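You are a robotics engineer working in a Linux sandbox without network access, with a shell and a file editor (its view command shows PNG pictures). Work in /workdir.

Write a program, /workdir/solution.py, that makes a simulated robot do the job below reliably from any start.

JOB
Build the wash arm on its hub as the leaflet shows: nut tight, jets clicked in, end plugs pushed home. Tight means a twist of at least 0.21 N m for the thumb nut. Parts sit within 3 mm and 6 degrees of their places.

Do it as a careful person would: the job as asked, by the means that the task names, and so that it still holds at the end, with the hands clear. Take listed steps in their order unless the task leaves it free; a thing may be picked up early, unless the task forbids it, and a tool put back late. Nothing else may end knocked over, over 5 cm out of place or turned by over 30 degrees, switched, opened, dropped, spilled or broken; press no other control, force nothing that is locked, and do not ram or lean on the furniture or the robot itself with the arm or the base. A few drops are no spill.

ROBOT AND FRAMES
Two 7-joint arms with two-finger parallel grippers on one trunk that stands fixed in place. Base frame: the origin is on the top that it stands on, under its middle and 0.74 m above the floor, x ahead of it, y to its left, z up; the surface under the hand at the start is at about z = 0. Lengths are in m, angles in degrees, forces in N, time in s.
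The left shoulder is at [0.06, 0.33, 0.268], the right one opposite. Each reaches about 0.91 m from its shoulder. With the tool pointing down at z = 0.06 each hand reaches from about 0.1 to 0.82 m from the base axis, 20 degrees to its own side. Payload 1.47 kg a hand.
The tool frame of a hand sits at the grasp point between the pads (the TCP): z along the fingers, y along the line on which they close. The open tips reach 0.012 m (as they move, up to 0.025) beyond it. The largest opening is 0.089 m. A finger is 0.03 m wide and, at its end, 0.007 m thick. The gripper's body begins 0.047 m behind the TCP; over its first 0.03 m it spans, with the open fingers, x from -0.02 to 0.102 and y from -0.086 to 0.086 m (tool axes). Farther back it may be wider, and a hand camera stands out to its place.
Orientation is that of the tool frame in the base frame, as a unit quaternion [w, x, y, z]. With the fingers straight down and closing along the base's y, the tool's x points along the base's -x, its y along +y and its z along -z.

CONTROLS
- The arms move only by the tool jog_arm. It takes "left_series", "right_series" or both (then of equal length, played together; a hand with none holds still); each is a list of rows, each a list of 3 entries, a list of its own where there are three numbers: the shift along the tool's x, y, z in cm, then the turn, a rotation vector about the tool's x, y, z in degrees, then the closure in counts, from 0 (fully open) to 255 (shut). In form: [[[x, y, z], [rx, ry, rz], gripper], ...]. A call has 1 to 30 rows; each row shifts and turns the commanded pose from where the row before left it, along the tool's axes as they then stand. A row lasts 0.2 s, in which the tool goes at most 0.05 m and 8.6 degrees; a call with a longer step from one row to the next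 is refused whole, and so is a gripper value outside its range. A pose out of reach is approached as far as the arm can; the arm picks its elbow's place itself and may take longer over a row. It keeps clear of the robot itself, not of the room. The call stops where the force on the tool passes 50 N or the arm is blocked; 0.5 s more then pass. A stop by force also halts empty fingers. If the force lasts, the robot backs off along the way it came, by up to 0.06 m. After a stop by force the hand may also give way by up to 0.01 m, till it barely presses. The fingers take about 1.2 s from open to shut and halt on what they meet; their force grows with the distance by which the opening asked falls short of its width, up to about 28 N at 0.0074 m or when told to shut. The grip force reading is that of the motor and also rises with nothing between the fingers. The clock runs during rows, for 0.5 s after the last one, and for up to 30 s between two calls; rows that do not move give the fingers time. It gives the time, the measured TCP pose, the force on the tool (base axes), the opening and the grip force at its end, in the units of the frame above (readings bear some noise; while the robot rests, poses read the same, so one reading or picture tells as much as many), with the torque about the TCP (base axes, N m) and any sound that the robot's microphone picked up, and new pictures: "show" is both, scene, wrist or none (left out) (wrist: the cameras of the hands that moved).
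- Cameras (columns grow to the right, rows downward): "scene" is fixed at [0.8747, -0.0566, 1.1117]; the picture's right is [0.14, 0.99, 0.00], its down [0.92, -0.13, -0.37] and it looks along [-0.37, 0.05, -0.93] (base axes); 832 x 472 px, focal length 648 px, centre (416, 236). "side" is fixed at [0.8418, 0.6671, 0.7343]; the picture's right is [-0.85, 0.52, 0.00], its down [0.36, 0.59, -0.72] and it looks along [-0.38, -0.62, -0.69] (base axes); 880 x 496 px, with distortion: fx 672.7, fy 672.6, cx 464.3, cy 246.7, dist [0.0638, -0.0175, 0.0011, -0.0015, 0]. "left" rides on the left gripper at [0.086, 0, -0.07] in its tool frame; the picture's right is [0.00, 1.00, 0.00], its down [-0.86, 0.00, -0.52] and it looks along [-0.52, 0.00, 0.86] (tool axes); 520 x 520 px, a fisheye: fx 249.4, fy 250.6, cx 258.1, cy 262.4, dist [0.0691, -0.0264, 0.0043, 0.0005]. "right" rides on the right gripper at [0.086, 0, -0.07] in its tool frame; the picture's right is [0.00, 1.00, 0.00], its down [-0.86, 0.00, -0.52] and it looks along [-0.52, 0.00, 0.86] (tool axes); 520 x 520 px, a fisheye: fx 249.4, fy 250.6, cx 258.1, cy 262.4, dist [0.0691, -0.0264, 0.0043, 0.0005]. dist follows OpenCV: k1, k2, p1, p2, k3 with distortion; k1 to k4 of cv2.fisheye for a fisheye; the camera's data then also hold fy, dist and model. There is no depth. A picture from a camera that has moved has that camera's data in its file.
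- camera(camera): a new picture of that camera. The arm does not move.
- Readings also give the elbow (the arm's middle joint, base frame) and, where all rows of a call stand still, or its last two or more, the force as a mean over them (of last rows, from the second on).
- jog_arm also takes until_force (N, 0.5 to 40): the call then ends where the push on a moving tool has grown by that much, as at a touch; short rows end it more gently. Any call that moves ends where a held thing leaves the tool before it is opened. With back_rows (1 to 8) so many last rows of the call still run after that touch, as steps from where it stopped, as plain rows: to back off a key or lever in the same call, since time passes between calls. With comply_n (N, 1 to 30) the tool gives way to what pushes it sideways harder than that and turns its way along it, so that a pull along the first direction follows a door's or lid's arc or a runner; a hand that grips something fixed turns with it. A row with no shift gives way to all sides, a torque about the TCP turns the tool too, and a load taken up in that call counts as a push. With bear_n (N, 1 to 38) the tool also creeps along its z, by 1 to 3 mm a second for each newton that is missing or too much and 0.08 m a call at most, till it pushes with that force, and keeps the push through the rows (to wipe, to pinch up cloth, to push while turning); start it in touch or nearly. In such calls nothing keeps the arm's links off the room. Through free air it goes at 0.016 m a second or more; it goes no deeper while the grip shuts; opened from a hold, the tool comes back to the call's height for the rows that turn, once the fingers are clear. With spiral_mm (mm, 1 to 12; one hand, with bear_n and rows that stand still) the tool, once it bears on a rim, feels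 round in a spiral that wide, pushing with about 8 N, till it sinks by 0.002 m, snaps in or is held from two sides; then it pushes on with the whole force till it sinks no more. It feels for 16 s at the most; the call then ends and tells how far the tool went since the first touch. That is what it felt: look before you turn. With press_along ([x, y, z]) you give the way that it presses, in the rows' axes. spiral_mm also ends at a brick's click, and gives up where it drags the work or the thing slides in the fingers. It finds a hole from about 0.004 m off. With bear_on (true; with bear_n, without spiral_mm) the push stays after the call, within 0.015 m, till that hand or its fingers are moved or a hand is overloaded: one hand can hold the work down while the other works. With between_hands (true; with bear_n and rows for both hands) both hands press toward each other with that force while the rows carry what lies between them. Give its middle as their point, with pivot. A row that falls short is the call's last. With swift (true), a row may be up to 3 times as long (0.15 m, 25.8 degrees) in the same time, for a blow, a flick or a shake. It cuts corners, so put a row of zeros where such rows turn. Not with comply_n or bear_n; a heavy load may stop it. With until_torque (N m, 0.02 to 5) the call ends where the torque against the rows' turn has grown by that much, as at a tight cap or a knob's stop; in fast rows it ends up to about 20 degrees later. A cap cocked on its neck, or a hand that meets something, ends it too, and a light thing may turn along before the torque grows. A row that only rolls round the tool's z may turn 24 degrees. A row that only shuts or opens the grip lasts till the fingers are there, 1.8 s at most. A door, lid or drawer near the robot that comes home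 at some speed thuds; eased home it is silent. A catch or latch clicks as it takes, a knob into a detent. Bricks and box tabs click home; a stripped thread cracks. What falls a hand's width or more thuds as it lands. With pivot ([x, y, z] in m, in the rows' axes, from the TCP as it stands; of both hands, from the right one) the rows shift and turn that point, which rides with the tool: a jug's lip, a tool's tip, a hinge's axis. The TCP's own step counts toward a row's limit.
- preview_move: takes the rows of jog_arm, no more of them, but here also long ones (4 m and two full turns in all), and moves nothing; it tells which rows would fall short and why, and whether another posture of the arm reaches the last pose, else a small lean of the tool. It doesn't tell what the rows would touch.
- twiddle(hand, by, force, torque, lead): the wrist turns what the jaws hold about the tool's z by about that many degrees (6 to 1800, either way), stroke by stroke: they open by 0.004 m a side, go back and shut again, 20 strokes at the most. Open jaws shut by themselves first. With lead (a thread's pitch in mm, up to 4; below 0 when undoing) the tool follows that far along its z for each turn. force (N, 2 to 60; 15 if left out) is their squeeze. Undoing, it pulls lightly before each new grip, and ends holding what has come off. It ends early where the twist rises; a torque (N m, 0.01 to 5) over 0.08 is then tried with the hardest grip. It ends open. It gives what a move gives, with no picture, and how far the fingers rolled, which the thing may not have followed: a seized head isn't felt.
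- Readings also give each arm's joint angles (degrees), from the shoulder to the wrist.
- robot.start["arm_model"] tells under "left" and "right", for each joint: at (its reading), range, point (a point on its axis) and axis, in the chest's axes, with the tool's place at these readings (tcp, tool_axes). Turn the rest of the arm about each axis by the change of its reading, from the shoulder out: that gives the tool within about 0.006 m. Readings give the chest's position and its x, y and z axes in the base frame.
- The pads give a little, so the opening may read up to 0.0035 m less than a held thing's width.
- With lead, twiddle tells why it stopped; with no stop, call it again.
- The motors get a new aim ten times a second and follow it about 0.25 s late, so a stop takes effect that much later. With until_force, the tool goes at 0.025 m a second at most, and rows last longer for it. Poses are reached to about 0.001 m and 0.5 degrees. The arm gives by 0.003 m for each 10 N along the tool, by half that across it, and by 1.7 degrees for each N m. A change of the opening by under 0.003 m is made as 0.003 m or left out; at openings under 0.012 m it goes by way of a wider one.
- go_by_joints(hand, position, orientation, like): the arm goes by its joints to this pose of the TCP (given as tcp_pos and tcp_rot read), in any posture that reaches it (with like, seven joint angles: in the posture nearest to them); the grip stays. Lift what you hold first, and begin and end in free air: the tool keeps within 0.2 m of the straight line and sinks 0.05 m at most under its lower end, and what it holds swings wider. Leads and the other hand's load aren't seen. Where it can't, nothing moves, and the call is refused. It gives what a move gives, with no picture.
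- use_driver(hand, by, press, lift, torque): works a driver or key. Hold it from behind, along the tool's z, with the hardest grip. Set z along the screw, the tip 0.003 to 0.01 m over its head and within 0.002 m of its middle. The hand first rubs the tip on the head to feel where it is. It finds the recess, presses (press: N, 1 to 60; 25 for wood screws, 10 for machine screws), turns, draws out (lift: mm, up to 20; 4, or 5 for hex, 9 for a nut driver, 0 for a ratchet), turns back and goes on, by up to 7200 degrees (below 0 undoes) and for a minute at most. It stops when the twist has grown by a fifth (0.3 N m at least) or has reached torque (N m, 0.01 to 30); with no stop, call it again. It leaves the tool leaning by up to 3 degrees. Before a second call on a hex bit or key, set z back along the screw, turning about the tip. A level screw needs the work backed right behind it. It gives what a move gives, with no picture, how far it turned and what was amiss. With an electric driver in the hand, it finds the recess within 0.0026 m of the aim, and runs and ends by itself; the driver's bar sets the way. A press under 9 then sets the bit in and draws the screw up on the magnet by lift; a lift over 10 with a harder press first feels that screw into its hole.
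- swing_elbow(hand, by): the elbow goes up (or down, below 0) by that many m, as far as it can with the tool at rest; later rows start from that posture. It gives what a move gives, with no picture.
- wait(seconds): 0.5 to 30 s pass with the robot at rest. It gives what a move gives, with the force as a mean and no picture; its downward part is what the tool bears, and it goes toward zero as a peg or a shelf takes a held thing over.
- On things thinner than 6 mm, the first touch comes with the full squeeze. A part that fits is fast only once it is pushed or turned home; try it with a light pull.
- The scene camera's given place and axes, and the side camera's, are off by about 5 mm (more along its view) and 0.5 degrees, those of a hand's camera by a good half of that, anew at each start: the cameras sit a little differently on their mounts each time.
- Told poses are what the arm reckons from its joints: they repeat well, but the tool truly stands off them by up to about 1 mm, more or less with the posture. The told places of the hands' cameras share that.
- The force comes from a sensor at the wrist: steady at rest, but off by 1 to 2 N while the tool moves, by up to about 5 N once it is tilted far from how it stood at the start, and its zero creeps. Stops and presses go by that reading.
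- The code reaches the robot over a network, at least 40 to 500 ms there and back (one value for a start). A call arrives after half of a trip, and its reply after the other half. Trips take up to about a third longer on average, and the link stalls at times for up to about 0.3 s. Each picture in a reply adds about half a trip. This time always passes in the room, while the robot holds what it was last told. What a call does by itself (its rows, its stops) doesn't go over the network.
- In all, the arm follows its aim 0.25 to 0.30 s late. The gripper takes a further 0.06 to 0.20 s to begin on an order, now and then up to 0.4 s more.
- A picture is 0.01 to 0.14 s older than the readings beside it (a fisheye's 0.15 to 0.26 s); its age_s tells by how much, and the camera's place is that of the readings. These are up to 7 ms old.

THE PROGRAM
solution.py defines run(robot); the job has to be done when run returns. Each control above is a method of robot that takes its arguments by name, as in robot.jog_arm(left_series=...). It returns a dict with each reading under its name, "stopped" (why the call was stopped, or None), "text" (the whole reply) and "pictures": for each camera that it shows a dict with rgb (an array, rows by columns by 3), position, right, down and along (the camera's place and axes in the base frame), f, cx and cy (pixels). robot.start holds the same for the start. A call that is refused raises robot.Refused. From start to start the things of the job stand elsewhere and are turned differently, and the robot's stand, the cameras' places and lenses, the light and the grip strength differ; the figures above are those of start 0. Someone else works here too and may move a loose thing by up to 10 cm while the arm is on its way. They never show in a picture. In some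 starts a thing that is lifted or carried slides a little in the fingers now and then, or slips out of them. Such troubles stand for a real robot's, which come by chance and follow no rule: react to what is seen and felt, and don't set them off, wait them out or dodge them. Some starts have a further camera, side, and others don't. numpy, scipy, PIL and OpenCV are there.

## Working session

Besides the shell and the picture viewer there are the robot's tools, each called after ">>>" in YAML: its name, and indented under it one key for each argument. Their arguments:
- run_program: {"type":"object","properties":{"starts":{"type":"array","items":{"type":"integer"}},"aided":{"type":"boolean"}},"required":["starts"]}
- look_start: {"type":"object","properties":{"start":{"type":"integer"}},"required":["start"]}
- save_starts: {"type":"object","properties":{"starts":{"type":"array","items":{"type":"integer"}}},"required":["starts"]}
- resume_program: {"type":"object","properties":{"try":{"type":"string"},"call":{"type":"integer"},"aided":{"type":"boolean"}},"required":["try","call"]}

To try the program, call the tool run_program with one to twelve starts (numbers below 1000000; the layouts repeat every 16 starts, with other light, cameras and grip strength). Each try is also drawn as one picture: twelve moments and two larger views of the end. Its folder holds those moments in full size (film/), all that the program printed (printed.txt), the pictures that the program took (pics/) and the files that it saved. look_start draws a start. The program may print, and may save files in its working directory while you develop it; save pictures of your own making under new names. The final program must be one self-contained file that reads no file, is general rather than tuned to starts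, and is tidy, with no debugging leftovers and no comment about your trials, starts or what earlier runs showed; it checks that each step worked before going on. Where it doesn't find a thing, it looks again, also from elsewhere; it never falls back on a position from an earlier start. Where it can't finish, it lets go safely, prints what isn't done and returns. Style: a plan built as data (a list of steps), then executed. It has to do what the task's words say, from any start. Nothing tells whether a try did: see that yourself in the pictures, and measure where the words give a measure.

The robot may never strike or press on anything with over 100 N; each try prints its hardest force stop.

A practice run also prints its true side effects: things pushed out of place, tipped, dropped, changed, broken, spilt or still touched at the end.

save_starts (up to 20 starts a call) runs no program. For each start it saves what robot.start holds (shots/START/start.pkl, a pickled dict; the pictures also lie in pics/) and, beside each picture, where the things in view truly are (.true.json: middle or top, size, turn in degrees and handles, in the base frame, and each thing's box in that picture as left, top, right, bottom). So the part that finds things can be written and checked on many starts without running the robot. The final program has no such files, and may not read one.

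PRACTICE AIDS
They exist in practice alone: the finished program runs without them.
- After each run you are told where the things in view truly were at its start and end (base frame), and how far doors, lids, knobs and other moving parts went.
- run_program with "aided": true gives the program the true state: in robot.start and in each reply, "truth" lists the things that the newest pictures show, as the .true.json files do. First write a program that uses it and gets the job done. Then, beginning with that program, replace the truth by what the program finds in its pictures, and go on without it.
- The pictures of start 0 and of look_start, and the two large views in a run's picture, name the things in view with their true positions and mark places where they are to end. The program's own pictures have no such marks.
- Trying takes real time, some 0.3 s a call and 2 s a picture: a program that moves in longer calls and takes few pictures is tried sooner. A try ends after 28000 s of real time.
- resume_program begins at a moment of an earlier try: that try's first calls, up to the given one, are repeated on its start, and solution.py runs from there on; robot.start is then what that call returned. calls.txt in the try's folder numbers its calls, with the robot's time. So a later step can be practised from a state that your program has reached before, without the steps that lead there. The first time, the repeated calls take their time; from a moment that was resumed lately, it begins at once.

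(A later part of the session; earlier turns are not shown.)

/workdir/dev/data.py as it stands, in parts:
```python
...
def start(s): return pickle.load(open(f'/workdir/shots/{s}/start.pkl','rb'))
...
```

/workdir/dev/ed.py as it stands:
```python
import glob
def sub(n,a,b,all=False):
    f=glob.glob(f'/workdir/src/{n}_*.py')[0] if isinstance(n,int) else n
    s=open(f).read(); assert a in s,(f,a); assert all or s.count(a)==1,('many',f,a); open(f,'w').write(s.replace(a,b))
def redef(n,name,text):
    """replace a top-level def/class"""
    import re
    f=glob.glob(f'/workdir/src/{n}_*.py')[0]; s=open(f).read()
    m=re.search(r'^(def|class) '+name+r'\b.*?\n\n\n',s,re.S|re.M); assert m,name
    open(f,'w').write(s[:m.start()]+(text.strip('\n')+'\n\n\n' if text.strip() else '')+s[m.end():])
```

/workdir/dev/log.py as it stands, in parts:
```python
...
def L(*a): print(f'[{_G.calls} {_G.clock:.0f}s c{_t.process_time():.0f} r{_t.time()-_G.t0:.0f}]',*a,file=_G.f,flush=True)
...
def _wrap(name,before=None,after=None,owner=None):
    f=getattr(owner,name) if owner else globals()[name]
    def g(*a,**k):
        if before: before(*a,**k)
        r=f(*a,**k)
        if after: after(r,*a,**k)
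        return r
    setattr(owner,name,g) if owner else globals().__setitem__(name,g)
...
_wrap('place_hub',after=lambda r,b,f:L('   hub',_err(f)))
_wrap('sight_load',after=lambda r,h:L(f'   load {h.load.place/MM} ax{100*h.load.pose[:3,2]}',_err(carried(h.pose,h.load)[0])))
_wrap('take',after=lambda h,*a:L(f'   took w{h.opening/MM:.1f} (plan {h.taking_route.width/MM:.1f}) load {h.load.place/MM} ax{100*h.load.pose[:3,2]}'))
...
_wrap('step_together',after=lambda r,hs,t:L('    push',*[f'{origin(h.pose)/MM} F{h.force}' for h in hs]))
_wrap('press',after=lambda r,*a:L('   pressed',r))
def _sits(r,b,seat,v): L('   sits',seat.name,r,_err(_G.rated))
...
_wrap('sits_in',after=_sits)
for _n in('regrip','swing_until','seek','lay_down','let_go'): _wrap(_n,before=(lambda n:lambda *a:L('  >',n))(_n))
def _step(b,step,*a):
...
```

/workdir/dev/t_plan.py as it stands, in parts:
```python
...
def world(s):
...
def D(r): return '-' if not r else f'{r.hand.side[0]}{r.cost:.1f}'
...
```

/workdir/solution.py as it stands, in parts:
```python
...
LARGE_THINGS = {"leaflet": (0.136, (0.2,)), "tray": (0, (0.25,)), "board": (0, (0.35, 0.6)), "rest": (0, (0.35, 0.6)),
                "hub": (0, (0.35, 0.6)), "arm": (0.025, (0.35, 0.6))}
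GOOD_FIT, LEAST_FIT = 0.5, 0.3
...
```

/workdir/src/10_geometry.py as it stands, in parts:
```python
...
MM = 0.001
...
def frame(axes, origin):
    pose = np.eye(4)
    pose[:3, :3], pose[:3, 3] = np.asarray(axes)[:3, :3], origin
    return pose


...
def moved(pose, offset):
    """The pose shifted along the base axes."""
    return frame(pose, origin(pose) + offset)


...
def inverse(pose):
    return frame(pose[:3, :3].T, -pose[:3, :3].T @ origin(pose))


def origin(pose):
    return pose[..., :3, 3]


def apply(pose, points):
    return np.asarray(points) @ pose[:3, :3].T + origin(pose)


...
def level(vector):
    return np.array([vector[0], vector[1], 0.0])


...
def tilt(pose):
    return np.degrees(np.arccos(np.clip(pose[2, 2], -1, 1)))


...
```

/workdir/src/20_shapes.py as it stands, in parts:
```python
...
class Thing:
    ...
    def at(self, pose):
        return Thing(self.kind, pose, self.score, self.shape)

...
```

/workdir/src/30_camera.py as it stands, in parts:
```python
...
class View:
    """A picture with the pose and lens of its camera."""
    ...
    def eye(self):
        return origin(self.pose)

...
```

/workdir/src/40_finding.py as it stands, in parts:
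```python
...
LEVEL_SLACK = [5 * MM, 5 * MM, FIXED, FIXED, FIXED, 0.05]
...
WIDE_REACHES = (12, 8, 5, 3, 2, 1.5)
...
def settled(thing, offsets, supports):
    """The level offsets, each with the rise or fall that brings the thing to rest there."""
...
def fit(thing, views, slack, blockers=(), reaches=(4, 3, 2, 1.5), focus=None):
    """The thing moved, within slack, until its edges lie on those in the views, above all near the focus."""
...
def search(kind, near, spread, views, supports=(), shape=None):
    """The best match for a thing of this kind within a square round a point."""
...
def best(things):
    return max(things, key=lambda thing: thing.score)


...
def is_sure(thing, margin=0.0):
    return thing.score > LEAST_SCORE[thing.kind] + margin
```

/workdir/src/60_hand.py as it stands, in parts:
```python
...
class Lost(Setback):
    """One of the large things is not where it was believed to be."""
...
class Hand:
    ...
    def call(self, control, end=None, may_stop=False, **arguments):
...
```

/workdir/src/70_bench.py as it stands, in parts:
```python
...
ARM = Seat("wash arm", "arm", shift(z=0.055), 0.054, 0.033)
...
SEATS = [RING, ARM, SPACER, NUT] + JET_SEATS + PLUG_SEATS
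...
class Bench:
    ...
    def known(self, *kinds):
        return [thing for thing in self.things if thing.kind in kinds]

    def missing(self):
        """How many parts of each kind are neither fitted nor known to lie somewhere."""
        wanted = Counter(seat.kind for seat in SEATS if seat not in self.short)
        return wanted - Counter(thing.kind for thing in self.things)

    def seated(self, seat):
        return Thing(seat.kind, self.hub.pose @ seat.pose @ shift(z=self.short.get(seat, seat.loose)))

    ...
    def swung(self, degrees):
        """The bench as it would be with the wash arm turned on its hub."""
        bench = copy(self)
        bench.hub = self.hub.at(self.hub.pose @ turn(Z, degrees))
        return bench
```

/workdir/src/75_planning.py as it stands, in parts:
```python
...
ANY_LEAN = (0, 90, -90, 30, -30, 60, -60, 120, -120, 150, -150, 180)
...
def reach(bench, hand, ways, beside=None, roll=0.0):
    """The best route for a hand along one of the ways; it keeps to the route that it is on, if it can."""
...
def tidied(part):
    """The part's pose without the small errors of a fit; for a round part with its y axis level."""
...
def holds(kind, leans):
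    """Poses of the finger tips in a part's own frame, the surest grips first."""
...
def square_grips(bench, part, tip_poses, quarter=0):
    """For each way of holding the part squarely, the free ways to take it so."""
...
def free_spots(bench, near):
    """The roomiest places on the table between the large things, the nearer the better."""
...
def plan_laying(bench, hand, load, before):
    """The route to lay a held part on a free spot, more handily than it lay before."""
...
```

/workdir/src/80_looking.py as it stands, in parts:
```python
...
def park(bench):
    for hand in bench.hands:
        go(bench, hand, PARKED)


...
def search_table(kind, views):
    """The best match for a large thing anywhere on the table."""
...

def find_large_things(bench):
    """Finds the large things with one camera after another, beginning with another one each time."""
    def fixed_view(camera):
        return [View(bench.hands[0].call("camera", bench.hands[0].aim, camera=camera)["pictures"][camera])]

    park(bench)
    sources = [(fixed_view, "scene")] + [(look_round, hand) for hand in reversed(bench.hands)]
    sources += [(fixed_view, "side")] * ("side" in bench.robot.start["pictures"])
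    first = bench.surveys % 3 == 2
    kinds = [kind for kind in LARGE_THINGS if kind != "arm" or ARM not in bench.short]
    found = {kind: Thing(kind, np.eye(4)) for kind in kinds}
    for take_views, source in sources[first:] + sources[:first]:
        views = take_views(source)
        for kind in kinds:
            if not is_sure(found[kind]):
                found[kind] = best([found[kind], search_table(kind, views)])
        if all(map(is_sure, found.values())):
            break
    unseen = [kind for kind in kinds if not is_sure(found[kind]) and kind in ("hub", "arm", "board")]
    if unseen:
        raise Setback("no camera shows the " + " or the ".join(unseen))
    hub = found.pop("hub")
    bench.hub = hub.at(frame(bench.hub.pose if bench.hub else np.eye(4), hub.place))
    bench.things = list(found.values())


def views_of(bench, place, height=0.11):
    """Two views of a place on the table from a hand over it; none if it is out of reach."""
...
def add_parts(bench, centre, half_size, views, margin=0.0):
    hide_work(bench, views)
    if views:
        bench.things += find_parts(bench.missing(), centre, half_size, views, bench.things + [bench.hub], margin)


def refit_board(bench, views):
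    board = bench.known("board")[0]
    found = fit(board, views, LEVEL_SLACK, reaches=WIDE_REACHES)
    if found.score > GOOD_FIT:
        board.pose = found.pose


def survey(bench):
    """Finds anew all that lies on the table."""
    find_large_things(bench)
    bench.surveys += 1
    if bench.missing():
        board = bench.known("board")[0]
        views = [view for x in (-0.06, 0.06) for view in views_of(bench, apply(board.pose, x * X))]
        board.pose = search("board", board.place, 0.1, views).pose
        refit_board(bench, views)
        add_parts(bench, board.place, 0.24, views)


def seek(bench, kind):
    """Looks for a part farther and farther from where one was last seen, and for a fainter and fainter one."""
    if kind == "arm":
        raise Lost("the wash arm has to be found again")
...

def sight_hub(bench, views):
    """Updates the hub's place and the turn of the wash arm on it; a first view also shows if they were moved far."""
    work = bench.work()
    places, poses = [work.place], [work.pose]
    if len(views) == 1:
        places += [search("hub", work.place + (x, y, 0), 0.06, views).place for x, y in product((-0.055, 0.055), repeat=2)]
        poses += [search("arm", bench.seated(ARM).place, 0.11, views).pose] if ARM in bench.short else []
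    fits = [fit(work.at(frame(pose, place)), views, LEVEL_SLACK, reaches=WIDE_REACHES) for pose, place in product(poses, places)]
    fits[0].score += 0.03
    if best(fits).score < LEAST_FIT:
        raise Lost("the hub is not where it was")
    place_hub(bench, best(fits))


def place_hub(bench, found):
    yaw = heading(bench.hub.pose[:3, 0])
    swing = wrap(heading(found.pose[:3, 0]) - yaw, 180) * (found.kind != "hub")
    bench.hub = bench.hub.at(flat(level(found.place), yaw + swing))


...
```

```bash
cd /workdir && cat > tmp/e.py <<'EOF'
exec(open('/workdir/dev/ed.py').read())
redef(80,'find_large_things','''
def fixed_view(bench, camera):
    return [View(bench.hands[0].call("camera", bench.hands[0].aim, camera=camera)["pictures"][camera])]


def find_large_things(bench):
    """Finds the large things with one camera after another, now and then beginning with another one."""
    sources = [partial(fixed_view, bench, "scene")] + [partial(look_round, hand) for hand in reversed(bench.hands)]
    sources += [partial(fixed_view, bench, "side")] * ("side" in bench.robot.start["pictures"])
    first = bench.surveys % 3 == 2
    kinds = [kind for kind in LARGE_THINGS if kind not in ("hub", "arm") or ARM not in bench.short]
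    found = {kind: Thing(kind, np.eye(4)) for kind in kinds}
    for take_views in sources[first:] + sources[:first]:
        views = take_views()
        for kind in kinds:
            if not is_sure(found[kind]):
                found[kind] = best([found[kind], search_table(kind, views)])
        if all(map(is_sure, found.values())):
            break
    unseen = [kind for kind in kinds if not is_sure(found[kind]) and kind in ("hub", "arm", "board")]
    if unseen:
        raise Lost("no camera shows the " + " or the ".join(unseen))
    if hub := found.pop("hub", None):
        bench.hub = hub.at(frame(bench.hub.pose if bench.hub else np.eye(4), hub.place))
    bench.things = list(found.values())


def find_rotor(bench):
    """Finds the hub with the wash arm on it, by a close look at each place where it may stand."""
    work, scene = bench.work(), fixed_view(bench, "scene")
    squares = [work.place + (x, y, 0) for x, y in product((-0.1, 0.1), repeat=2)]
    rotor = best(search("rotor", square, 0.11, scene, shape=work.shape) for square in squares)
    foot = best(search("hub", square, 0.11, scene) for square in squares)
    found = Thing(work.kind, work.pose, LEAST_FIT)
    for guess in (rotor, work, foot):
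        if found.score < GOOD_FIT:
            place_hub(bench, guess)
            views = views_of(bench, guess.place, 0.2)
            place_hub(bench, fit_work(bench, views[:1]))
            found = best([found, fit_work(bench, views)])
    place_hub(bench, found)
    if found.score <= LEAST_FIT:
        raise Lost("no camera shows the hub")
''')
redef(80,'survey','''
def survey(bench):
    """Finds anew all that lies on the table."""
    park(bench)
    find_large_things(bench)
    bench.surveys += 1
    if ARM in bench.short:
        find_rotor(bench)
    if bench.missing():
        board = bench.known("board")[0]
        views = [view for x in (-0.06, 0.06) for view in views_of(bench, apply(board.pose, x * X))]
        board.pose = search("board", board.place, 0.1, views).pose
        refit_board(bench, views)
        add_parts(bench, board.place, 0.24, views)
''')
redef(80,'sight_hub','''
def fit_work(bench, views):
    """The hub with all that is on it, as the views show it; a first view also shows if it was moved far."""
    work = bench.work()
    places, poses = [work.place], [work.pose]
    if len(views) == 1:
        places += [search("hub", work.place + (x, y, 0), 0.06, views).place for x, y in product((-0.055, 0.055), repeat=2)]
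        poses += [search("arm", bench.seated(ARM).place, 0.11, views).pose] if ARM in bench.short else []
    fits = [fit(work.at(frame(pose, place)), views, LEVEL_SLACK, reaches=WIDE_REACHES) for pose, place in product(poses, places)]
    fits[0].score += 0.03
    return best(fits)


def sight_hub(bench, views):
    """Updates the hub's place and the turn of the wash arm on it."""
    found = fit_work(bench, views)
    if found.score < LEAST_FIT:
        raise Lost("the hub is not where it was")
    place_hub(bench, found)
''')
sub('dev/log.py',"_wrap('sight_load',after=lambda r,h:","_wrap('sight_load',after=lambda r,h,**k:")
sub('dev/log.py',"_wrap('press',","_wrap('insert',after=lambda r,*a:L(f'   inserted short {r/MM:.1f}'))\n_wrap('press',")
sub('dev/log.py',"'seek','lay_down'","'seek','find_rotor','lay_down'")
EOF
python3 tmp/e.py; head -30 src/10_geometry.py; cat src/75_planning.py
```

```text
"""Builds the dishwasher wash arm on its hub, in the order of the leaflet.

Poses are 4 x 4 matrices in the base frame. Lengths are in metres and angles in degrees; the
tables of part sizes are in millimetres.
"""
from collections import Counter
from copy import copy
from dataclasses import dataclass, replace
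from functools import lru_cache
from itertools import product

import cv2
import numpy as np
from scipy.spatial.transform import Rotation

MM = 0.001
X, Y, Z = np.eye(3)


# ---------------------------------------------------------------- geometry

def shift(x=0.0, y=0.0, z=0.0):
    return frame(np.eye(3), (x, y, z))


def turn(axis, degrees):
    return frame(Rotation.from_rotvec(np.radians(degrees) * np.asarray(axis)).as_matrix(), (0, 0, 0))


def frame(axes, origin):
# ---------------------------------------------------------------- planning grips and ways

LEAST_GAP = 0.8 * MM
BODY_GAP = 8 * MM
CARRY_HEIGHT = 0.115
LONGEST_DROP = 0.012

# The band along a part's axis that the pads may take and half its thickness across (mm), and the
# angles between the fingers and that axis with which the part can be seated.
GRIPS = {
    "ring": (-4.5, 4.5, 11, (0,)),
    "spacer": (-4, 4, 11, (0,)),
    "nut": (-2.5, 8.5, 11, (0, 30, 60, 90)),
    "arm": (-8, 16, 11, (0,)),
    "plug": (7, 21, 10.5, (-90, 90, -60, 60)),
    **dict.fromkeys(JETS, (-3, 6, 8, (0, 90, 84))),
}
ANY_LEAN = (0, 90, -90, 30, -30, 60, -60, 120, -120, 150, -150, 180)


@dataclass(eq=False)
class Route:
    """How a hand gets to a tool pose: by its joints to a lookout, then to a hover pose, then straight in."""
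    tool: np.ndarray
    back: np.ndarray
    width: float
    opening: float
    load: Thing
    room: float
    cost: float
    hand: Hand = None
    lookout: np.ndarray = None
    posture: np.ndarray = None
    end_posture: np.ndarray = None

    @property
    def hover(self):
        return moved(self.tool, self.back)

    def resembles(self, other):
        return other is not None and self.hand is other.hand and all(apart(self.hover, other.hover) < (0.025, 17))


def cheapest(routes):
    return min(filter(None, routes), key=lambda route: route.cost, default=None)


def rise_needed(tool, opening, load):
    """How far a hand must rise to travel over the things on the table."""
    return CARRY_HEIGHT - min(thing.points()[:, 2].min() for thing in gripper(tool, opening) + carried(tool, load))


def free_way(obstacles, tool, back, width, load=None):
    """The straight way in to a tool pose, with the fingers as wide as there is room for; else None."""
    def gap(share, opening):
        return clearance(gripper(moved(tool, share * back), opening)[:1], obstacles, 4 * MM)

    if tool[2, 2] > 0.05 or gap(0, width) < LEAST_GAP or clearance(gripper(tool, width)[1:], obstacles, 0.01) < BODY_GAP:
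        return None
    ways = []
    for play in (7 * MM, 4 * MM, 2 * MM) if width else (0,):
        opening = width + 2 * play
        room = min(gap(share, opening) for share in (0.1, 0.4, 1)) if gap(0, opening) > LEAST_GAP else 0
        if room > LEAST_GAP:
            least = min(room, play or room)
            ways.append(Route(tool, back, width, opening, load, least, 0.4 * (4 - least / MM)))
        if room > 3 * MM:
            break
    return cheapest(ways)


def link_gap(balls, obstacles):
    return np.min([obstacle.distance(balls).min(-1) for obstacle in obstacles], axis=0) - LINK_RADIUS


def follow(bench, way, obstacles, roll):
    """The way with the best lookout and postures for its hand, which also has to roll at its end; else None."""
    hand, linkage = way.hand, way.hand.linkage

    def trails_along(trails, start, end, jump=0.5):
        for pose in between(start, end, 0.05, 25):
            if len(trails):
                postures, reached = linkage.solve(pose, trails[:, -1])
                reached &= np.abs(postures - trails[:, -1])[:, :6].max(1) < jump
                trails = np.concatenate([trails, postures[:, None]], 1)[reached]
        return trails

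    rolled = way.tool @ turn(Z, roll)
    trails = linkage.postures(rolled)[:, None]
    trails = trails_along(trails_along(trails, rolled, way.tool, 0.2), way.tool, way.hover)
    rise = max(0.05, rise_needed(way.hover, way.opening, way.load))
    routes = []
    for side, back in ((1, 1), (-1, 1), (0, 0.4)):
        lookout = moved(way.hover, level(way.tool[:3, :3] @ (-0.05 * back, 0.05 * side, -rise * back)) + rise * Z)
        whole = trails_along(trails, way.hover, lookout)
        if not len(whole) or clearance(gripper(lookout, way.opening) + carried(lookout, way.load), obstacles) < 0.015:
            continue
        postures = whole.reshape(-1, 7)
        gaps = link_gap(linkage.balls(postures), obstacles)
        rubbing = ramp(link_gap(linkage.shoulder_balls(postures), [TABLE] + bench.known("leaflet")), 0.012, -0.05)
        costs = np.where(gaps < 0.005, np.inf, linkage.strain(postures) + ramp(gaps, 0.03, 0) + 8 * rubbing)
        costs = costs.reshape(len(whole), -1).max(1) + 0.25 * np.abs(whole[:, -1] - hand.posture).max(1) + (side == 0)
        if costs.min() < np.inf:
            trail = whole[costs.argmin()]
            routes.append(replace(way, cost=way.cost + costs.min(), lookout=lookout, posture=trail[-1], end_posture=trail[0]))
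    return cheapest(routes)


def reach(bench, hand, ways, beside=None, roll=0.0):
    """The best route for a hand along one of the ways; it keeps to the route that it is on, if it can."""
    other = bench.other(hand)
    robot_parts = bench.robot_parts(other, beside.end_posture if beside else other.posture if other.route else PARKED)
    obstacles = bench.obstacles() + robot_parts
    ways = [replace(way, hand=hand) for way in ways if way and clearance(gripper(way.tool, way.opening), robot_parts) > 0.02]
    for way in ways:
        way.cost += sum(way.resembles(failed) for failed in bench.failed_routes) - 2 * way.resembles(hand.route)
    route = None
    for way in sorted(ways, key=lambda way: way.cost):
        if not route or way.cost + 0.4 < route.cost:
            route = cheapest([route, follow(bench, way, obstacles, roll)])
    return route


def alike(kind, pose, step=20):
    """The poses in which a part of this kind looks the same."""
    return [pose @ turn(Z, spin) for spin in range(0, 360, 180 if kind in ("plug", "arm") else step)]


def tidied(part):
    """The part's pose without the small errors of a fit; for a round part with its y axis level."""
    pose = part.pose @ turn(X, 180) if part.kind in ("ring", "spacer") and tilt(part.pose) > 90 else part.pose
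    if part.kind == "arm":
        return pose
    lean = wrap(tilt(pose), 90)
    square = flat(part.place, heading(pose[:3, 2]) * (6 < tilt(pose) < 174)) @ turn(Y, tilt(pose) - lean * (abs(lean) <= 6))
    spin = heading((inverse(square) @ pose)[:3, 0]) * (part.kind == "plug")
    return square @ turn(Z, spin - wrap(spin, 90) * (abs(wrap(spin, 90)) < 6))


def holds(kind, leans):
    """Poses of the finger tips in a part's own frame, the surest grips first."""
    low, high, thickness, _ = GRIPS[kind]
    band = np.linspace(low - high, high - low, 9) / 2
    for lean in leans:
        sine, cosine = np.sin(np.radians(lean)), np.cos(np.radians(lean))
        deepest = (band[-1] - 1.4) * abs(cosine) + (thickness - 1.4) * abs(sine)
        options = []
        for aside, bite in product((0, -5, 5, -9, 9, -11.3), deepest * np.array((1, 0.6, 0.3) if lean else (1,))):
            cover = ramp(np.minimum(15 - np.abs(aside + band * sine), bite + band * cosine), -1, 3).mean()
            tips = downward((low + high) / 2 * MM * Z, 0, lean) @ shift(-aside * MM, 0, bite * MM)
            options += [(cover + 0.01 * (bite - abs(aside)), tips)] * int(cover > 0.6)
        yield from (tips for _, tips in sorted(options, key=lambda option: -option[0]))


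def grip_way(obstacles, part, tips):
    """The way to take a part between the fingers, with their tips at the given pose."""
    across = apply(inverse(tips), part.points())[:, 1]
    width = np.ptp(across)
    tool = tips @ shift(0, across.min() + width / 2, -tip_reach(width))
    return free_way(obstacles, tool, -0.035 * tool[:3, 2], width)


def square_grips(bench, part, tip_poses, quarter=0):
    """For each way of holding the part squarely, the free ways to take it so."""
    obstacles, part = bench.obstacles(part), part.at(tidied(part))
    for tips in tip_poses:
        poses = [pose for pose in alike(part.kind, part.pose @ turn(Z, quarter)) if abs(pose[2, 1]) < 0.6]
        ways = filter(None, (grip_way(obstacles, part, pose @ tips) for pose in poses))
        yield [replace(way, cost=way.cost + 4 * abs(way.tool[2, 1])) for way in ways]


def rough_grips(bench, part):
    """The free ways to pinch a part from above, however it lies: good enough to move it clear."""
    obstacles, part = bench.obstacles(part), part.at(tidied(part))
    depth = max(part.place[2] - 6 * MM, ground(part.place, bench.supports()) + 1.5 * MM)
    for aside in (0, 6, -6, 10, -10, 13, -13):
        tips = [downward(level(part.place) + depth * Z, yaw) @ shift(aside * MM) for yaw in range(0, 360, 15)]
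        ways = filter(None, (grip_way(obstacles, part, pose) for pose in tips))
        yield [replace(way, cost=way.cost + way.width / 0.01) for way in ways]


def plan_transfer(bench, part, grips, onward):
    """The route to take a part in the first roomy grip for which onward(hand, load) finds a route too."""
    routes = []
    for ways in filter(None, grips):
        for hand in sorted(bench.hands, key=lambda hand: not hand.route):
            further = onward(hand, part.at(inverse(ways[0].tool) @ tidied(part)))
            route = further and reach(bench, hand, ways)
            if route and route.resembles(hand.route):
                return route
            if route:
                routes.append(replace(route, cost=route.cost + further.cost + 0.1 * len(routes)))
        if len(routes) > 4 or routes and cheapest(routes).room > 3 * MM:
            break
    return cheapest(routes)


def overhang(arm, parts):
    """How far the wash arm hangs over the room that a hand needs at any of the parts, from 0 to 1."""
    return max((ramp(arm.distance(level(part.place) + arm.place * Z), 0.1, 0.02) for part in parts), default=0.0)


def seat_poses(bench, seat):
    """The poses in which a part may rest in its seat; the wash arm may point anywhere."""
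    return alike("hub" if seat is ARM else seat.kind, bench.seated(seat).pose, 15 if seat.kind in JETS else 20)


def plan_seating(bench, hand, load, seat, short=0.0):
    """The route that brings a held part to its seat, or to so far short of it."""
    obstacles, ways = bench.obstacles(), []
    for pose in seat_poses(bench, seat):
        tool = pose @ shift(z=short) @ inverse(load.pose)
        if clearance([load.at(pose)], [thing for thing in bench.surroundings() if thing.kind in KEEP_OUT]) > 5 * MM:
            way = free_way(obstacles, tool, (seat.free - seat.loose - short + 0.012) * pose[:3, 2], load_width(load), load)
            hindrance = seat is ARM and overhang(load.at(pose), bench.known(*SMALL_PARTS))
            ways.append(way and replace(way, cost=way.cost + 2 * hindrance))
    route = reach(bench, hand, ways)
    if route and seat in PLUG_SEATS and not plan_end_push(bench, bench.other(hand), opposite(seat), route):
        return None
    return route


def load_width(load):
    return np.ptp(load.points()[:, 1])


def opposite(seat):
    return PLUG_SEATS[seat is PLUG_SEATS[0]]


def seating_holds(kind):
    """The holds that leave a part free to go into its seat."""
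    low, _, _, leans = GRIPS[kind]
    corners = [FINGER_HALF_WIDTH * X, -FINGER_HALF_WIDTH * X]
    return [tips for tips in holds(kind, leans) if apply(tips, corners)[:, 2].min() > (low - 8 * (kind == "nut")) * MM]


def lies_handily(bench, part):
    """Whether a hand can well take a part in a hold that suits its seat, wherever that is."""
    if sum(length(origin(route.tool) - part.place) < 0.04 for route in bench.failed_routes) > 1 and part.kind != "arm":
        return False
    return any(reach(bench, hand, [way for way in ways if way.room > 2 * LEAST_GAP])
               for ways in square_grips(bench, part, seating_holds(part.kind)) for hand in bench.hands)


def plan_fetch(bench, part, seat):
    """The route to take a part so that the same hand can seat it."""
    return plan_transfer(bench, part, square_grips(bench, part, seating_holds(part.kind)),
                         lambda hand, load: plan_seating(bench, hand, load, seat))


def free_spots(bench, near):
    """The roomiest places on the table between the large things, the nearer the better."""
    outline = np.vstack([thing.points() for thing in bench.known("board", "rest", "tray") + [bench.hub]])
    hull = cv2.convexHull(outline[:, :2].astype(np.float32))
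    places = np.array([place for place in level(near) + grid(0.3, 0.02) if cv2.pointPolygonTest(hull, place[:2], True) > 0.04])
    things = bench.things + bench.assembly()
    room = np.min([thing.distance(places + height * Z) for thing in things for height in (0.005, 0.055)], axis=0)
    merit = np.minimum(room, 0.07) - 0.1 * length(places - level(near))
    for route in bench.failed_routes:
        merit -= 0.02 * (length(places - level(origin(route.tool))) < 0.06)
    for _ in range(3):
        spot = places[merit.argmax()]
        merit[length(places - spot) < 0.08] = -np.inf
        yield spot


def plan_laying(bench, hand, load, before):
    """The route to lay a held part on a free spot, more handily than it lay before."""
    obstacles = bench.obstacles()
    for lean, spot in product(handier_tilts(before, load), free_spots(bench, before.place)):
        spin = heading(load.pose[1, :3]) - 90
        ways = []
        for yaw, half in product(range(0, 360, 30), (0, 180) if lean % 180 else (0,)):
            part = load.at(flat(spot, yaw) @ turn(Y, lean) @ turn(Z, half - spin))
            part = part.at(moved(part.pose, -part.points()[:, 2].min() * Z))
            tool = part.pose @ inverse(load.pose)
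            drop = max(MM, 2 * MM - gripper(tool, load_width(load))[0].points()[:, 2].min())
            if drop < LONGEST_DROP and clearance([part], obstacles[1:]) > 0.01:
                ways.append(free_way(obstacles, moved(tool, drop * Z), 0.03 * Z, load_width(load), load))
        route = reach(bench, hand, ways)
        if route:
            return route
    return None


def handier_tilts(part, load):
    """The tilts at which to lay a part down so that it is easier to seat, the best first."""
    if part.kind == "plug":
        return (180,) if abs(load.pose[1, 0]) > 0.7 else (90,)
    return (90,) if part.kind in JETS else (0, 90) if tilt(tidied(part)) > 110 else (0,)


def plan_regrip(bench, part):
    """The route to take a part so that it can be laid down more handily."""
    quarters = (0, 90) if part.kind == "plug" else (0,)
    grips = (ways for quarter in quarters for ways in square_grips(bench, part, holds(part.kind, ANY_LEAN), quarter))
    return plan_transfer(bench, part, grips, lambda hand, load: plan_laying(bench, hand, load, part))


def plan_setting_aside(bench, hand, load, near):
    """The route to set a held part on a free spot just as it is held, with the fingers down."""
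    drop = max(load.points()[:, 2].max(), tip_reach(load_width(load)) + MM) + MM
    obstacles = bench.obstacles()
    for spot in free_spots(bench, near):
        tools = [downward(spot + drop * Z, yaw) for yaw in range(0, 360, 30)]
        route = reach(bench, hand, [free_way(obstacles, tool, 0.03 * Z, load_width(load), load) for tool in tools
                                    if clearance(carried(tool, load), obstacles[1:]) > 5 * MM])
        if route:
            return route
    return None


def plan_from_above(bench, tips, width, without=None, roll=0.0):
    """The route for either hand to a place for its finger tips, with the fingers down."""
    tools = [downward(tips + tip_reach(width) * Z, heading(bench.hub.pose[:3, 0]) + yaw) for yaw in range(0, 360, 180 if roll else 30)]
    ways = [free_way(bench.obstacles(without), tool, (0.06 if roll else 0.025) * Z, width) for tool in tools]
    return cheapest(reach(bench, hand, ways, roll=roll) for hand in bench.hands)


def plan_swing(bench, degrees):
    """The route to take the wash arm by its boss and turn it, if nothing is in its way."""
    sweep = [bench.swung(angle).seated(seat) for angle in np.linspace(0, degrees, 24)[1:] for seat in [ARM] + PLUG_SEATS
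             if seat in bench.short]
    if clearance(sweep, bench.known("leaflet") + [thing for thing in bench.surroundings() if thing.kind == "tray"]) < 5 * MM:
        return None
    return plan_from_above(bench, bench.seated(ARM).place - 6 * MM * Z, 0.042, ARM, -degrees)


def plan_end_push(bench, hand, seat, beside=None):
    """The route to set the shut fingers against one end of the wash arm, or against the plug in it."""
    pose = bench.seated(seat).pose
    outward = pose[:3, 2]
    face = apply(pose, 20.5 * MM * Z) if seat in bench.short else bench.seated(ARM).place + 0.17 * outward
    obstacles, ways = bench.obstacles(), []
    for side, slant in product((1, -1), (0, 20, 35, 50, 60, 70)):
        corner = downward(face + 2 * MM * outward - 8 * MM * (slant == 0) * Z, heading(-side * outward), side * slant)
        way = free_way(obstacles, corner @ shift(-side * FINGER_HALF_WIDTH, 0, -tip_reach(0)), 0.025 * outward, 0)
        ways.append(way and replace(way, cost=slant / 40))
    return reach(bench, hand, ways, beside)


def plan_both_pushes(bench):
    """The route for one hand against the first plug, such that the other hand gets to the second."""
    routes = [plan_end_push(bench, hand, PLUG_SEATS[0]) for hand in bench.hands]
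    pairs = [(route, plan_end_push(bench, bench.other(route.hand), PLUG_SEATS[1], route)) for route in routes if route]
    return cheapest(replace(route, cost=route.cost + other.cost) for route, other in pairs if other)


def plan_joint_path(bench, hand, goal):
    """Postures that lead a hand to the goal posture clear of everything, leaning back where it has to."""
    obstacles = bench.obstacles() + bench.robot_parts(bench.other(hand), bench.other(hand).posture)

    def gap(posture):
        tool = hand.linkage.forward(posture[None])[0][0]
        return min(clearance(gripper(tool, hand.opening) + carried(tool, hand.load), obstacles, 0.015),
                   link_gap(hand.linkage.balls(posture[None]), obstacles)[0] + 0.005)

    def samples(first, last):
        return np.linspace(first, last, int(np.degrees(np.abs((last - first) * (1, 1, 1, 1, 0.6, 0.6, 0.3)).max()) / 2.5) + 2)

    def waypoints(first, last):
        """So many that the tool neither strays far from a straight line nor tips a load much between two."""
        tools = hand.linkage.forward(samples(first, last))[0]
        twists = np.array([twist_between(*pair) for pair in zip(tools, tools[1:])])
        moves = max(length(twists[:, :3]).sum() / 0.45, np.degrees(length(twists[:, 3:5]).sum()) / 50 * bool(hand.load))
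        return np.linspace(first, last, int(moves) + 2)[1:]

    start = hand.posture
    needed = min(gap(start), gap(goal)) - 4 * MM
    lifts = [np.radians(degrees) * np.array([0, -1, 0, -0.5, 0, 1.5, 0]) for degrees in (6, 12, 24)]
    detours = [[]] + [vias for lift in lifts for vias in ([(start + goal) / 2 + lift], [start + lift, goal + lift])] + [[PARKED]]
    for vias in detours + [[start + lifts[1], PARKED, goal + lifts[1]]]:
        corners = [start, *(np.clip(via, hand.linkage.lower, hand.linkage.upper) for via in vias), goal]
        legs = list(zip(corners, corners[1:]))
        if all(gap(posture) > needed for leg in legs for posture in samples(*leg)[1:]):
            return [posture for leg in legs for posture in waypoints(*leg)]
    raise Setback(f"the {hand.side} hand has no free way")
```

```bash
cd /workdir && export OMP_NUM_THREADS=1 OPENBLAS_NUM_THREADS=1 && python3 - <<'EOF'
exec(open('/workdir/dev/ed.py').read())
sub(10,'from functools import lru_cache','from functools import lru_cache, partial')
EOF
(timeout 560 python3 dev/t_plan.py '[0,7]' > tmp/p1.txt 2>&1 &) ; timeout 560 python3 dev/t_plan.py '[3,12]' > tmp/p2.txt 2>&1; sleep 5; cat tmp/p1.txt tmp/p2.txt
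```

```text
0  | rin t0 l0.9/2 l0.2/1 | arm t0 r0.9/2 r0.3/1 yaw40 | spa REGRIP(t61) t0 r0.3/1 r0.3/1 | nut t0 l0.9/2 l0.4/1 | blu t90 l3.3/1 l2.3/4 | blu t90 r4.3/3 r2.6/5 | blu t0 l0.8/2 l0.3/1 | blu REGRIP(t90)rough w23 x-6 t90 r3.4/3 r3.1/3 | red t0 l0.8/2 l0.3/1 | red t0 l0.7/1 l0.4/1 | plu SW30 t90 l1.5/1 l1.0/1 | plu t90 r2.7/3 r1.4/2 | push l1.3 49s
7  | rin t0 l1.0/2 l0.1/1 | arm t0 l1.1/1 l0.3/1 yaw-40 | spa REGRIP(t54) t0 l1.4/1 l0.2/1 | nut REGRIP(t180)rough w32 x0 REGRIP(t180)rough w32 x0 REGRIP(t180)rough w32 x-0 REGRIP(t180)rough w32 x0 REGRIP(t180)rough w32 x0 <34s> | blu t90 l3.3/1 l1.8/3 3  | rin t0 r1.1/2 r0.2/1 | arm t0 r0.8/1 r0.3/1 yaw-40 | spa REGRIP(t58) t0 r0.5/1 r0.2/1 | nut t41 r1.4/1 r0.6/2 | blu t0 r0.6/1 r0.2/1 | blu t0 r0.7/1 r0.3/1 | blu t0 r0.4/1 r0.2/1 | blu REGRIP(t90)rough w24 x-6 t90 r2.4/2 r2.0/4 | red t90 r2.6/2 r1.4/3 | red REGRIP(t180)rough w16 x-10 REGRIP(t180) t90 r3.9/2 r2.6/4 | plu t90 r1.6/2 r0.4/1 | plu SW120 t90 r2.1/2 r1.5/2 | push l1.8 63s
12  | rin t40 r1.3/3 r0.4/3 | arm t0 r0.7/1 r0.3/1 yaw-40 | spa t50 l2.5/2 l0.4/2 | nut t0 l0.7/1 l0.3/1 | blu t90 l2.5/1 l1.6/3 | blu t0 l0.8/1 l0.2/1 | blu t0 l0.6/1 l0.3/1 | blu REGRIP(t90) t90 l3.9/3 l2.3/5 | red REGRIP(t90)rough w23 x-6 t90 r2.7/3 r1.4/2 | red REGRIP(t90)rough w24 x-6 REGRIP(t90) t90 l2.9/3 l2.6/4 | plu SW-30 t90 r1.1/3 r0.5/2 | plu t90 l1.4/2 l0.5/1 | push r0.8 36s
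```

```bash
cd /workdir && export OMP_NUM_THREADS=1 OPENBLAS_NUM_THREADS=1 && cat tmp/p1.txt | tail -1; cat > tmp/t.py <<'EOF'
__name__='x'
exec(open('/workdir/dev/t_plan.py').read())
b=world(7)
for k in('ring','arm','spacer'): b.things.remove(b.known(k)[0])
b.short={s:0. for s in SEATS[:3]}; b.hub=b.swung(-40).hub
p=b.known('nut')[0]; print(p.place,tilt(p.pose))
for where in (0,1):
    if where:
        p.pose=moved(p.pose,level(next(free_spots(b,p.place))-p.place)); p.pose=moved(p.pose,settled(p,np.zeros((1,3)),[])[0]); print(p.place)
    H=list(holds('nut',ANY_LEAN))
    for tips,ways in zip(H,square_grips(b,p,H)):
        if ways:
            load=p.at(inverse(ways[0].tool)@tidied(p))
            print(origin(tips)/MM,tips[:3,2],len(ways),[(D(reach(b,h,ways)),D(plan_laying(b,h,load,p))) for h in b.hands])
print(len(H)); print([ (np.round(origin(t)/MM,1).tolist(),round(tilt(t))) for t in H if tilt(t)<80])
EOF
python3 tmp/t.py; sed -n 100,178p src/20_shapes.py
```

```text
7  | rin t0 l1.0/2 l0.1/1 | arm t0 l1.1/1 l0.3/1 yaw-40 | spa REGRIP(t54) t0 l1.4/1 l0.2/1 | nut REGRIP(t180)rough w32 x0 REGRIP(t180)rough w32 x0 REGRIP(t180)rough w32 x-0 REGRIP(t180)rough w32 x0 REGRIP(t180)rough w32 x0 <34s> | blu t90 l3.3/1 l1.8/3 | blu t0 l0.8/1 l0.2/1 | blu REGRIP(t90)rough w23 x-6 t90 l3.3/1 l1.9/3 | blu REGRIP(t90)rough w24 x-6 t90 l9.0/3 l6.3/4 | red t0 l1.0/1 l0.2/1 | red REGRIP(t90)rough w23 x-10 t90 l4.4/1 l2.8/2 | plu t90 r1.6/3 r0.7/2 | plu t90 l2.4/2 l1.3/1 | push r1.4 73s
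[0.48 0.46 0.01] 177.47139611430381
[-8.34 -0.   -5.23] [-0.87  0.    0.5 ] 5 [('-', 'l0.6'), ('-', 'r2.1')]
[-11.04  -0.    -0.48] [-0.5   0.    0.87] 18 [('l1.0', '-'), ('-', '-')]
[0.  0.  7.1] [0. 0. 1.] 18 [('l0.6', '-'), ('-', '-')]
[-5.   0.   7.1] [0. 0. 1.] 18 [('l0.6', '-'), ('-', '-')]
[5.  0.  7.1] [0. 0. 1.] 18 [('l0.6', '-'), ('-', '-')]
[-9.   0.   7.1] [0. 0. 1.] 18 [('l0.6', '-'), ('-', '-')]
[9.  0.  7.1] [0. 0. 1.] 18 [('l0.6', '-'), ('-', '-')]
[-11.3   0.    7.1] [0. 0. 1.] 18 [('l0.6', '-'), ('-', '-')]
[0.   0.   5.46] [0. 0. 1.] 18 [('l0.6', '-'), ('-', '-')]
[-5.    0.    5.46] [0. 0. 1.] 18 [('l0.6', '-'), ('-', '-')]
[5.   0.   5.46] [0. 0. 1.] 18 [('l0.6', '-'), ('-', '-')]
[-9.    0.    5.46] [0. 0. 1.] 18 [('l0.6', '-'), ('-', '-')]
[9.   0.   5.46] [0. 0. 1.] 18 [('l0.6', '-'), ('-', '-')]
[-11.3    0.     5.46] [0. 0. 1.] 18 [('l0.6', '-'), ('-', '-')]
[0.28 0.44 0.01]
[-8.34 -0.   -5.23] [-0.87  0.    0.5 ] 3 [('l2.2', 'l0.9'), ('-', 'r0.8')]
[ 9.05 -0.    0.67] [0.5  0.   0.87] 8 [('l0.7', 'l2.2'), ('r2.6', '-')]
[-9.05 -0.    0.67] [-0.5   0.    0.87] 11 [('l1.9', '-'), ('r1.8', '-')]
[-11.04  -0.    -0.48] [-0.5   0.    0.87] 11 [('l1.9', '-'), ('r2.0', '-')]
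[0.  0.  7.1] [0. 0. 1.] 13 [('l1.9', '-'), ('-', '-')]
[-5.   0.   7.1] [0. 0. 1.] 13 [('l1.7', '-'), ('-', '-')]
[5.  0.  7.1] [0. 0. 1.] 13 [('l1.9', '-'), ('-', '-')]
[-9.   0.   7.1] [0. 0. 1.] 13 [('l1.6', '-'), ('-', '-')]
[9.  0.  7.1] [0. 0. 1.] 13 [('l1.8', '-'), ('-', '-')]
[-11.3   0.    7.1] [0. 0. 1.] 13 [('l1.6', '-'), ('-', '-')]
[0.   0.   5.46] [0. 0. 1.] 13 [('l1.9', '-'), ('-', '-')]
[-5.    0.    5.46] [0. 0. 1.] 13 [('l1.7', '-'), ('-', '-')]
[5.   0.   5.46] [0. 0. 1.] 13 [('l1.9', '-'), ('-', '-')]
[-9.    0.    5.46] [0. 0. 1.] 13 [('l1.6', '-'), ('-', '-')]
[9.   0.   5.46] [0. 0. 1.] 13 [('l1.8', '-'), ('-', '-')]
[-11.3    0.     5.46] [0. 0. 1.] 13 [('l1.6', '-'), ('-', '-')]
194
[([9.0, 0.0, 8.2], 60), ([5.4, 0.0, 6.1], 60), ([6.5, 0.0, 12.5], 60), ([11.5, 0.0, 3.9], 60), ([2.9, 0.0, 10.4], 60), ([7.9, -0.0, 1.8], 60), ([4.5, 0.0, 16.0], 60), ([13.5, -0.0, 0.4], 60), ([0.9, 0.0, 13.9], 60), ([9.9, -0.0, -1.7], 60), ([2.7, 0.0, 4.6], 60), ([0.2, 0.0, 8.9], 60), ([5.2, -0.0, 0.2], 60), ([7.2, -0.0, -3.2], 60), ([3.3, 0.0, 18.0], 60), ([-0.3, 0.0, 15.9], 60), ([-1.8, 0.0, 12.3], 60), ([-9.0, 0.0, 8.2], 60), ([-5.4, 0.0, 6.1], 60), ([-11.5, 0.0, 3.9], 60), ([-6.5, 0.0, 12.5], 60), ([-7.9, -0.0, 1.8], 60), ([-2.9, 0.0, 10.4], 60), ([-13.5, -0.0, 0.4], 60), ([-4.5, 0.0, 16.0], 60), ([-9.9, -0.0, -1.7], 60), ([-0.9, 0.0, 13.9], 60), ([-2.7, 0.0, 4.6], 60), ([-5.2, -0.0, 0.2], 60), ([-0.2, 0.0, 8.9], 60), ([-7.2, -0.0, -3.2], 60), ([-14.6, -0.0, -1.6], 60), ([-11.0, -0.0, -3.7], 60), ([1.8, 0.0, 12.3], 60), ([-8.3, -0.0, -5.2], 60), ([4.2, 0.0, 10.2], 30), ([-0.2, 0.0, 12.7], 30), ([8.5, 0.0, 7.7], 30), ([-3.6, 0.0, 14.7], 30), ([12.0, 0.0, 5.7], 30), ([2.5, 0.0, 7.3], 30), ([-1.8, 0.0, 9.8], 30), ([6.8, 0.0, 4.8], 30), ([-5.6, 0.0, 15.9], 30), ([-5.3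, 0.0, 11.8], 30), ([10.3, -0.0, 2.8], 30), ([-7.3, 0.0, 13.0], 30), ([1.3, 0.0, 5.2], 30), ([-3.1, 0.0, 7.7], 30), ([5.6, -0.0, 2.7], 30), ([-6.5, 0.0, 9.7], 30), ([9.0, -0.0, 0.7], 30), ([-4.2, 0.0, 10.2], 30), ([-8.5, 0.0, 7.7], 30), ([0.2, 0.0, 12.7], 30), ([-12.0, 0.0, 5.7], 30), ([3.6, 0.0, 14.7], 30), ([-2.5, 0.0, 7.3], 30), ([-6.8, 0.0, 4.8], 30), ([1.8, 0.0, 9.8], 30), ([-14.0, 0.0, 4.6], 30), ([-10.3, -0.0, 2.8], 30), ([5.3, 0.0, 11.8], 30), ([-12.3, -0.0, 1.7], 30), ([-1.3, 0.0, 5.2], 30), ([-5.6, -0.0, 2.7], 30), ([3.1, 0.0, 7.7], 30), ([-9.0, -0.0, 0.7], 30), ([6.5, 0.0, 9.7], 30), ([-11.0, -0.0, -0.5], 30), ([0.0, 0.0, 7.1], 0), ([-5.0, 0.0, 7.1], 0), ([5.0, 0.0, 7.1], 0), ([-9.0, 0.0, 7.1], 0), ([9.0, 0.0, 7.1], 0), ([-11.3, 0.0, 7.1], 0), ([0.0, 0.0, 5.5], 0), ([-5.0, 0.0, 5.5], 0), ([5.0, 0.0, 5.5], 0), ([-9.0, 0.0, 5.5], 0), ([9.0, 0.0, 5.5], 0), ([-11.3, 0.0, 5.5], 0)]

JET = Shape(cones=[(-11, 3.6, -3, 4), (-3, 8, 6.4, 8), (6.4, 8, 11, 5.7)], marks=[(0, 11, 1.4)], spacing=1.4)
SHAPES = {
    "hub": Shape(cones=[(0, 74.8, 10.2, 74.7), (12, 24, 30, 17.7), (30, 8, 70.5, 8), (70.5, 8, 72, 6.8),
                        (72, 4, 93, 3.9)], spacing=3),
    "arm": Shape(cones=[(-16, 21, 16, 21)], boxes=[((0, 0, 0), (170, 15, 11))], bore=8.4, spacing=5,
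                 marks=[(side * x, 11, 4) for x in (48, 89, 130) for side in (-1, 1)]),
    "ring": Shape(cones=[(-4.5, 18, 4.5, 18)], bore=8.5, rounding=0.6),
    "spacer": Shape(cones=[(-4, 15, 4, 15)], bore=4.35, rounding=1.0),
    "nut": Shape(cones=[(-8.5, 9, -2.5, 9), (-2.5, 16, 8.5, 16)], bore=3.8, rounding=0.3),
    "red jet": JET,
    "blue jet": JET,
    "plug": Shape(boxes=[((0, 0, 13.25), (10.5, 14.25, 7.25)), ((0, 0, -7.4), (6.25, 10.75, 13.4))]),
    "board": Shape(boxes=[((0, 0, 9), (115, 85, 9))], spacing=8),
    "rest": Shape(boxes=[((0, 0, 5), (175, 35, 5))], spacing=8),
    "tray": Shape(boxes=[((0, 0, 5), (155, 75, 5))], spacing=8),
    "leaflet": Shape(boxes=[((0, 0, 0), (150, 210, 1))], spacing=10),
    "table": Shape(boxes=[((0, 0, -500), (2000, 2000, 500))], spacing=2000),
    "link": Shape(cones=[(-60, 25, -25, 60), (-25, 60, 25, 60), (25, 60, 60, 25)], spacing=30),
}
# The room to leave round things that are more than what shows: the board's pegs, the leaflet's stand, the crockery.
KEEP_OUT = {
    "board": Shape(boxes=[((0, 0, 9), (115, 85, 9)), ((-20, -55, 22), (7, 7, 4)), ((-20, 0, 22), (4, 4, 4)),
                          ((-20, 55, 22), (4, 4, 4))], spacing=8),
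    "leaflet": Shape(boxes=[((0, 0, -20), (155, 215, 25))], spacing=20),
    "tray": Shape(boxes=[((0, 0, 18), (160, 80, 18)), ((-65, 0, 85), (95, 80, 85))], spacing=20),
}
JETS = ("red jet", "blue jet")
SMALL_PARTS = JETS + ("spacer", "ring", "plug", "nut")
JET_STEM = 8 * MM
TOPS = {"board": 18 * MM, "rest": 10 * MM, "hub": 12 * MM}


@dataclass(eq=False)
class Thing:
    kind: str
    pose: np.ndarray
    score: float = 0.0
    shape: Shape = None

    def __post_init__(self):
        self.shape = self.shape or SHAPES[self.kind]

    @property
    def place(self):
        return origin(self.pose)

    def distance(self, points):
        return self.shape.distance(apply(inverse(self.pose), points))

    def hides(self, points, eye):
        into = inverse(self.pose)
        return self.shape.hides(apply(into, points), apply(into, eye))

    def at(self, pose):
        return Thing(self.kind, pose, self.score, self.shape)

    def edges(self, eye):
        points, tangents = self.shape.edges(apply(inverse(self.pose), eye))
        return apply(self.pose, points), tangents @ self.pose[:3, :3].T

    def hulls(self):
        return [apply(self.pose, hull) for hull in self.shape.hulls]

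    def points(self):
        return apply(self.pose, self.shape.points)


def clearance(movers, obstacles, enough=0.03):
    """The least gap between two groups of things, as far as it is under what is enough."""
    places = np.reshape([obstacle.place for obstacle in obstacles], (-1, 3))
    for mover in movers:
        points = mover.points()
        for obstacle, distance in zip(obstacles, mover.distance(places)):
            if distance - obstacle.shape.radius < enough:
                enough = min(enough, obstacle.distance(points).min(), mover.distance(obstacle.points()).min())
    return enough
```

```bash
cd /workdir && export OMP_NUM_THREADS=1 OPENBLAS_NUM_THREADS=1 && python3 - <<'EOF'
exec(open('/workdir/dev/ed.py').read())
sub(75,"ANY_LEAN = (0, 90, -90, 30, -30, 60, -60, 120, -120, 150, -150, 180)","ANY_LEAN = (0, 90, -90, 30, -30, 60, -60, 135, -135, 120, -120, 150, -150, 180)")
sub(75,"""        options = []
        for aside, bite in product((0, -5, 5, -9, 9, -11.3), deepest""","""        asides = (-12.5, 12.5) if lean % 90 == 45 else (0, -5, 5, -9, 9, -11.3)
        options = []
        for aside, bite in product(asides, deepest""")
EOF
sed -i "s/p=b.known('nut')\[0\];/p=b.known('nut')[0]; p.pose=tidied(p);/; s/^print(len(H)).*//; s/        if ways:/        if ways and tilt(tips)>5:/" tmp/t.py; python3 tmp/t.py
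```

```text
[0.48 0.46 0.01] 180.0
[-10.89  -0.    -3.78] [-0.71  0.    0.71] 16 [('l1.1', '-'), ('-', '-')]
[-8.34 -0.   -5.23] [-0.87  0.    0.5 ] 5 [('-', 'l0.6'), ('-', 'r2.1')]
[-11.04  -0.    -0.48] [-0.5   0.    0.87] 18 [('l1.0', '-'), ('-', '-')]
[0.28 0.44 0.01]
[-10.89  -0.    -3.78] [-0.71  0.    0.71] 11 [('l1.6', '-'), ('r1.6', '-')]
[-11.04  -0.    -0.48] [-0.5   0.    0.87] 11 [('l1.9', '-'), ('r2.2', '-')]
```

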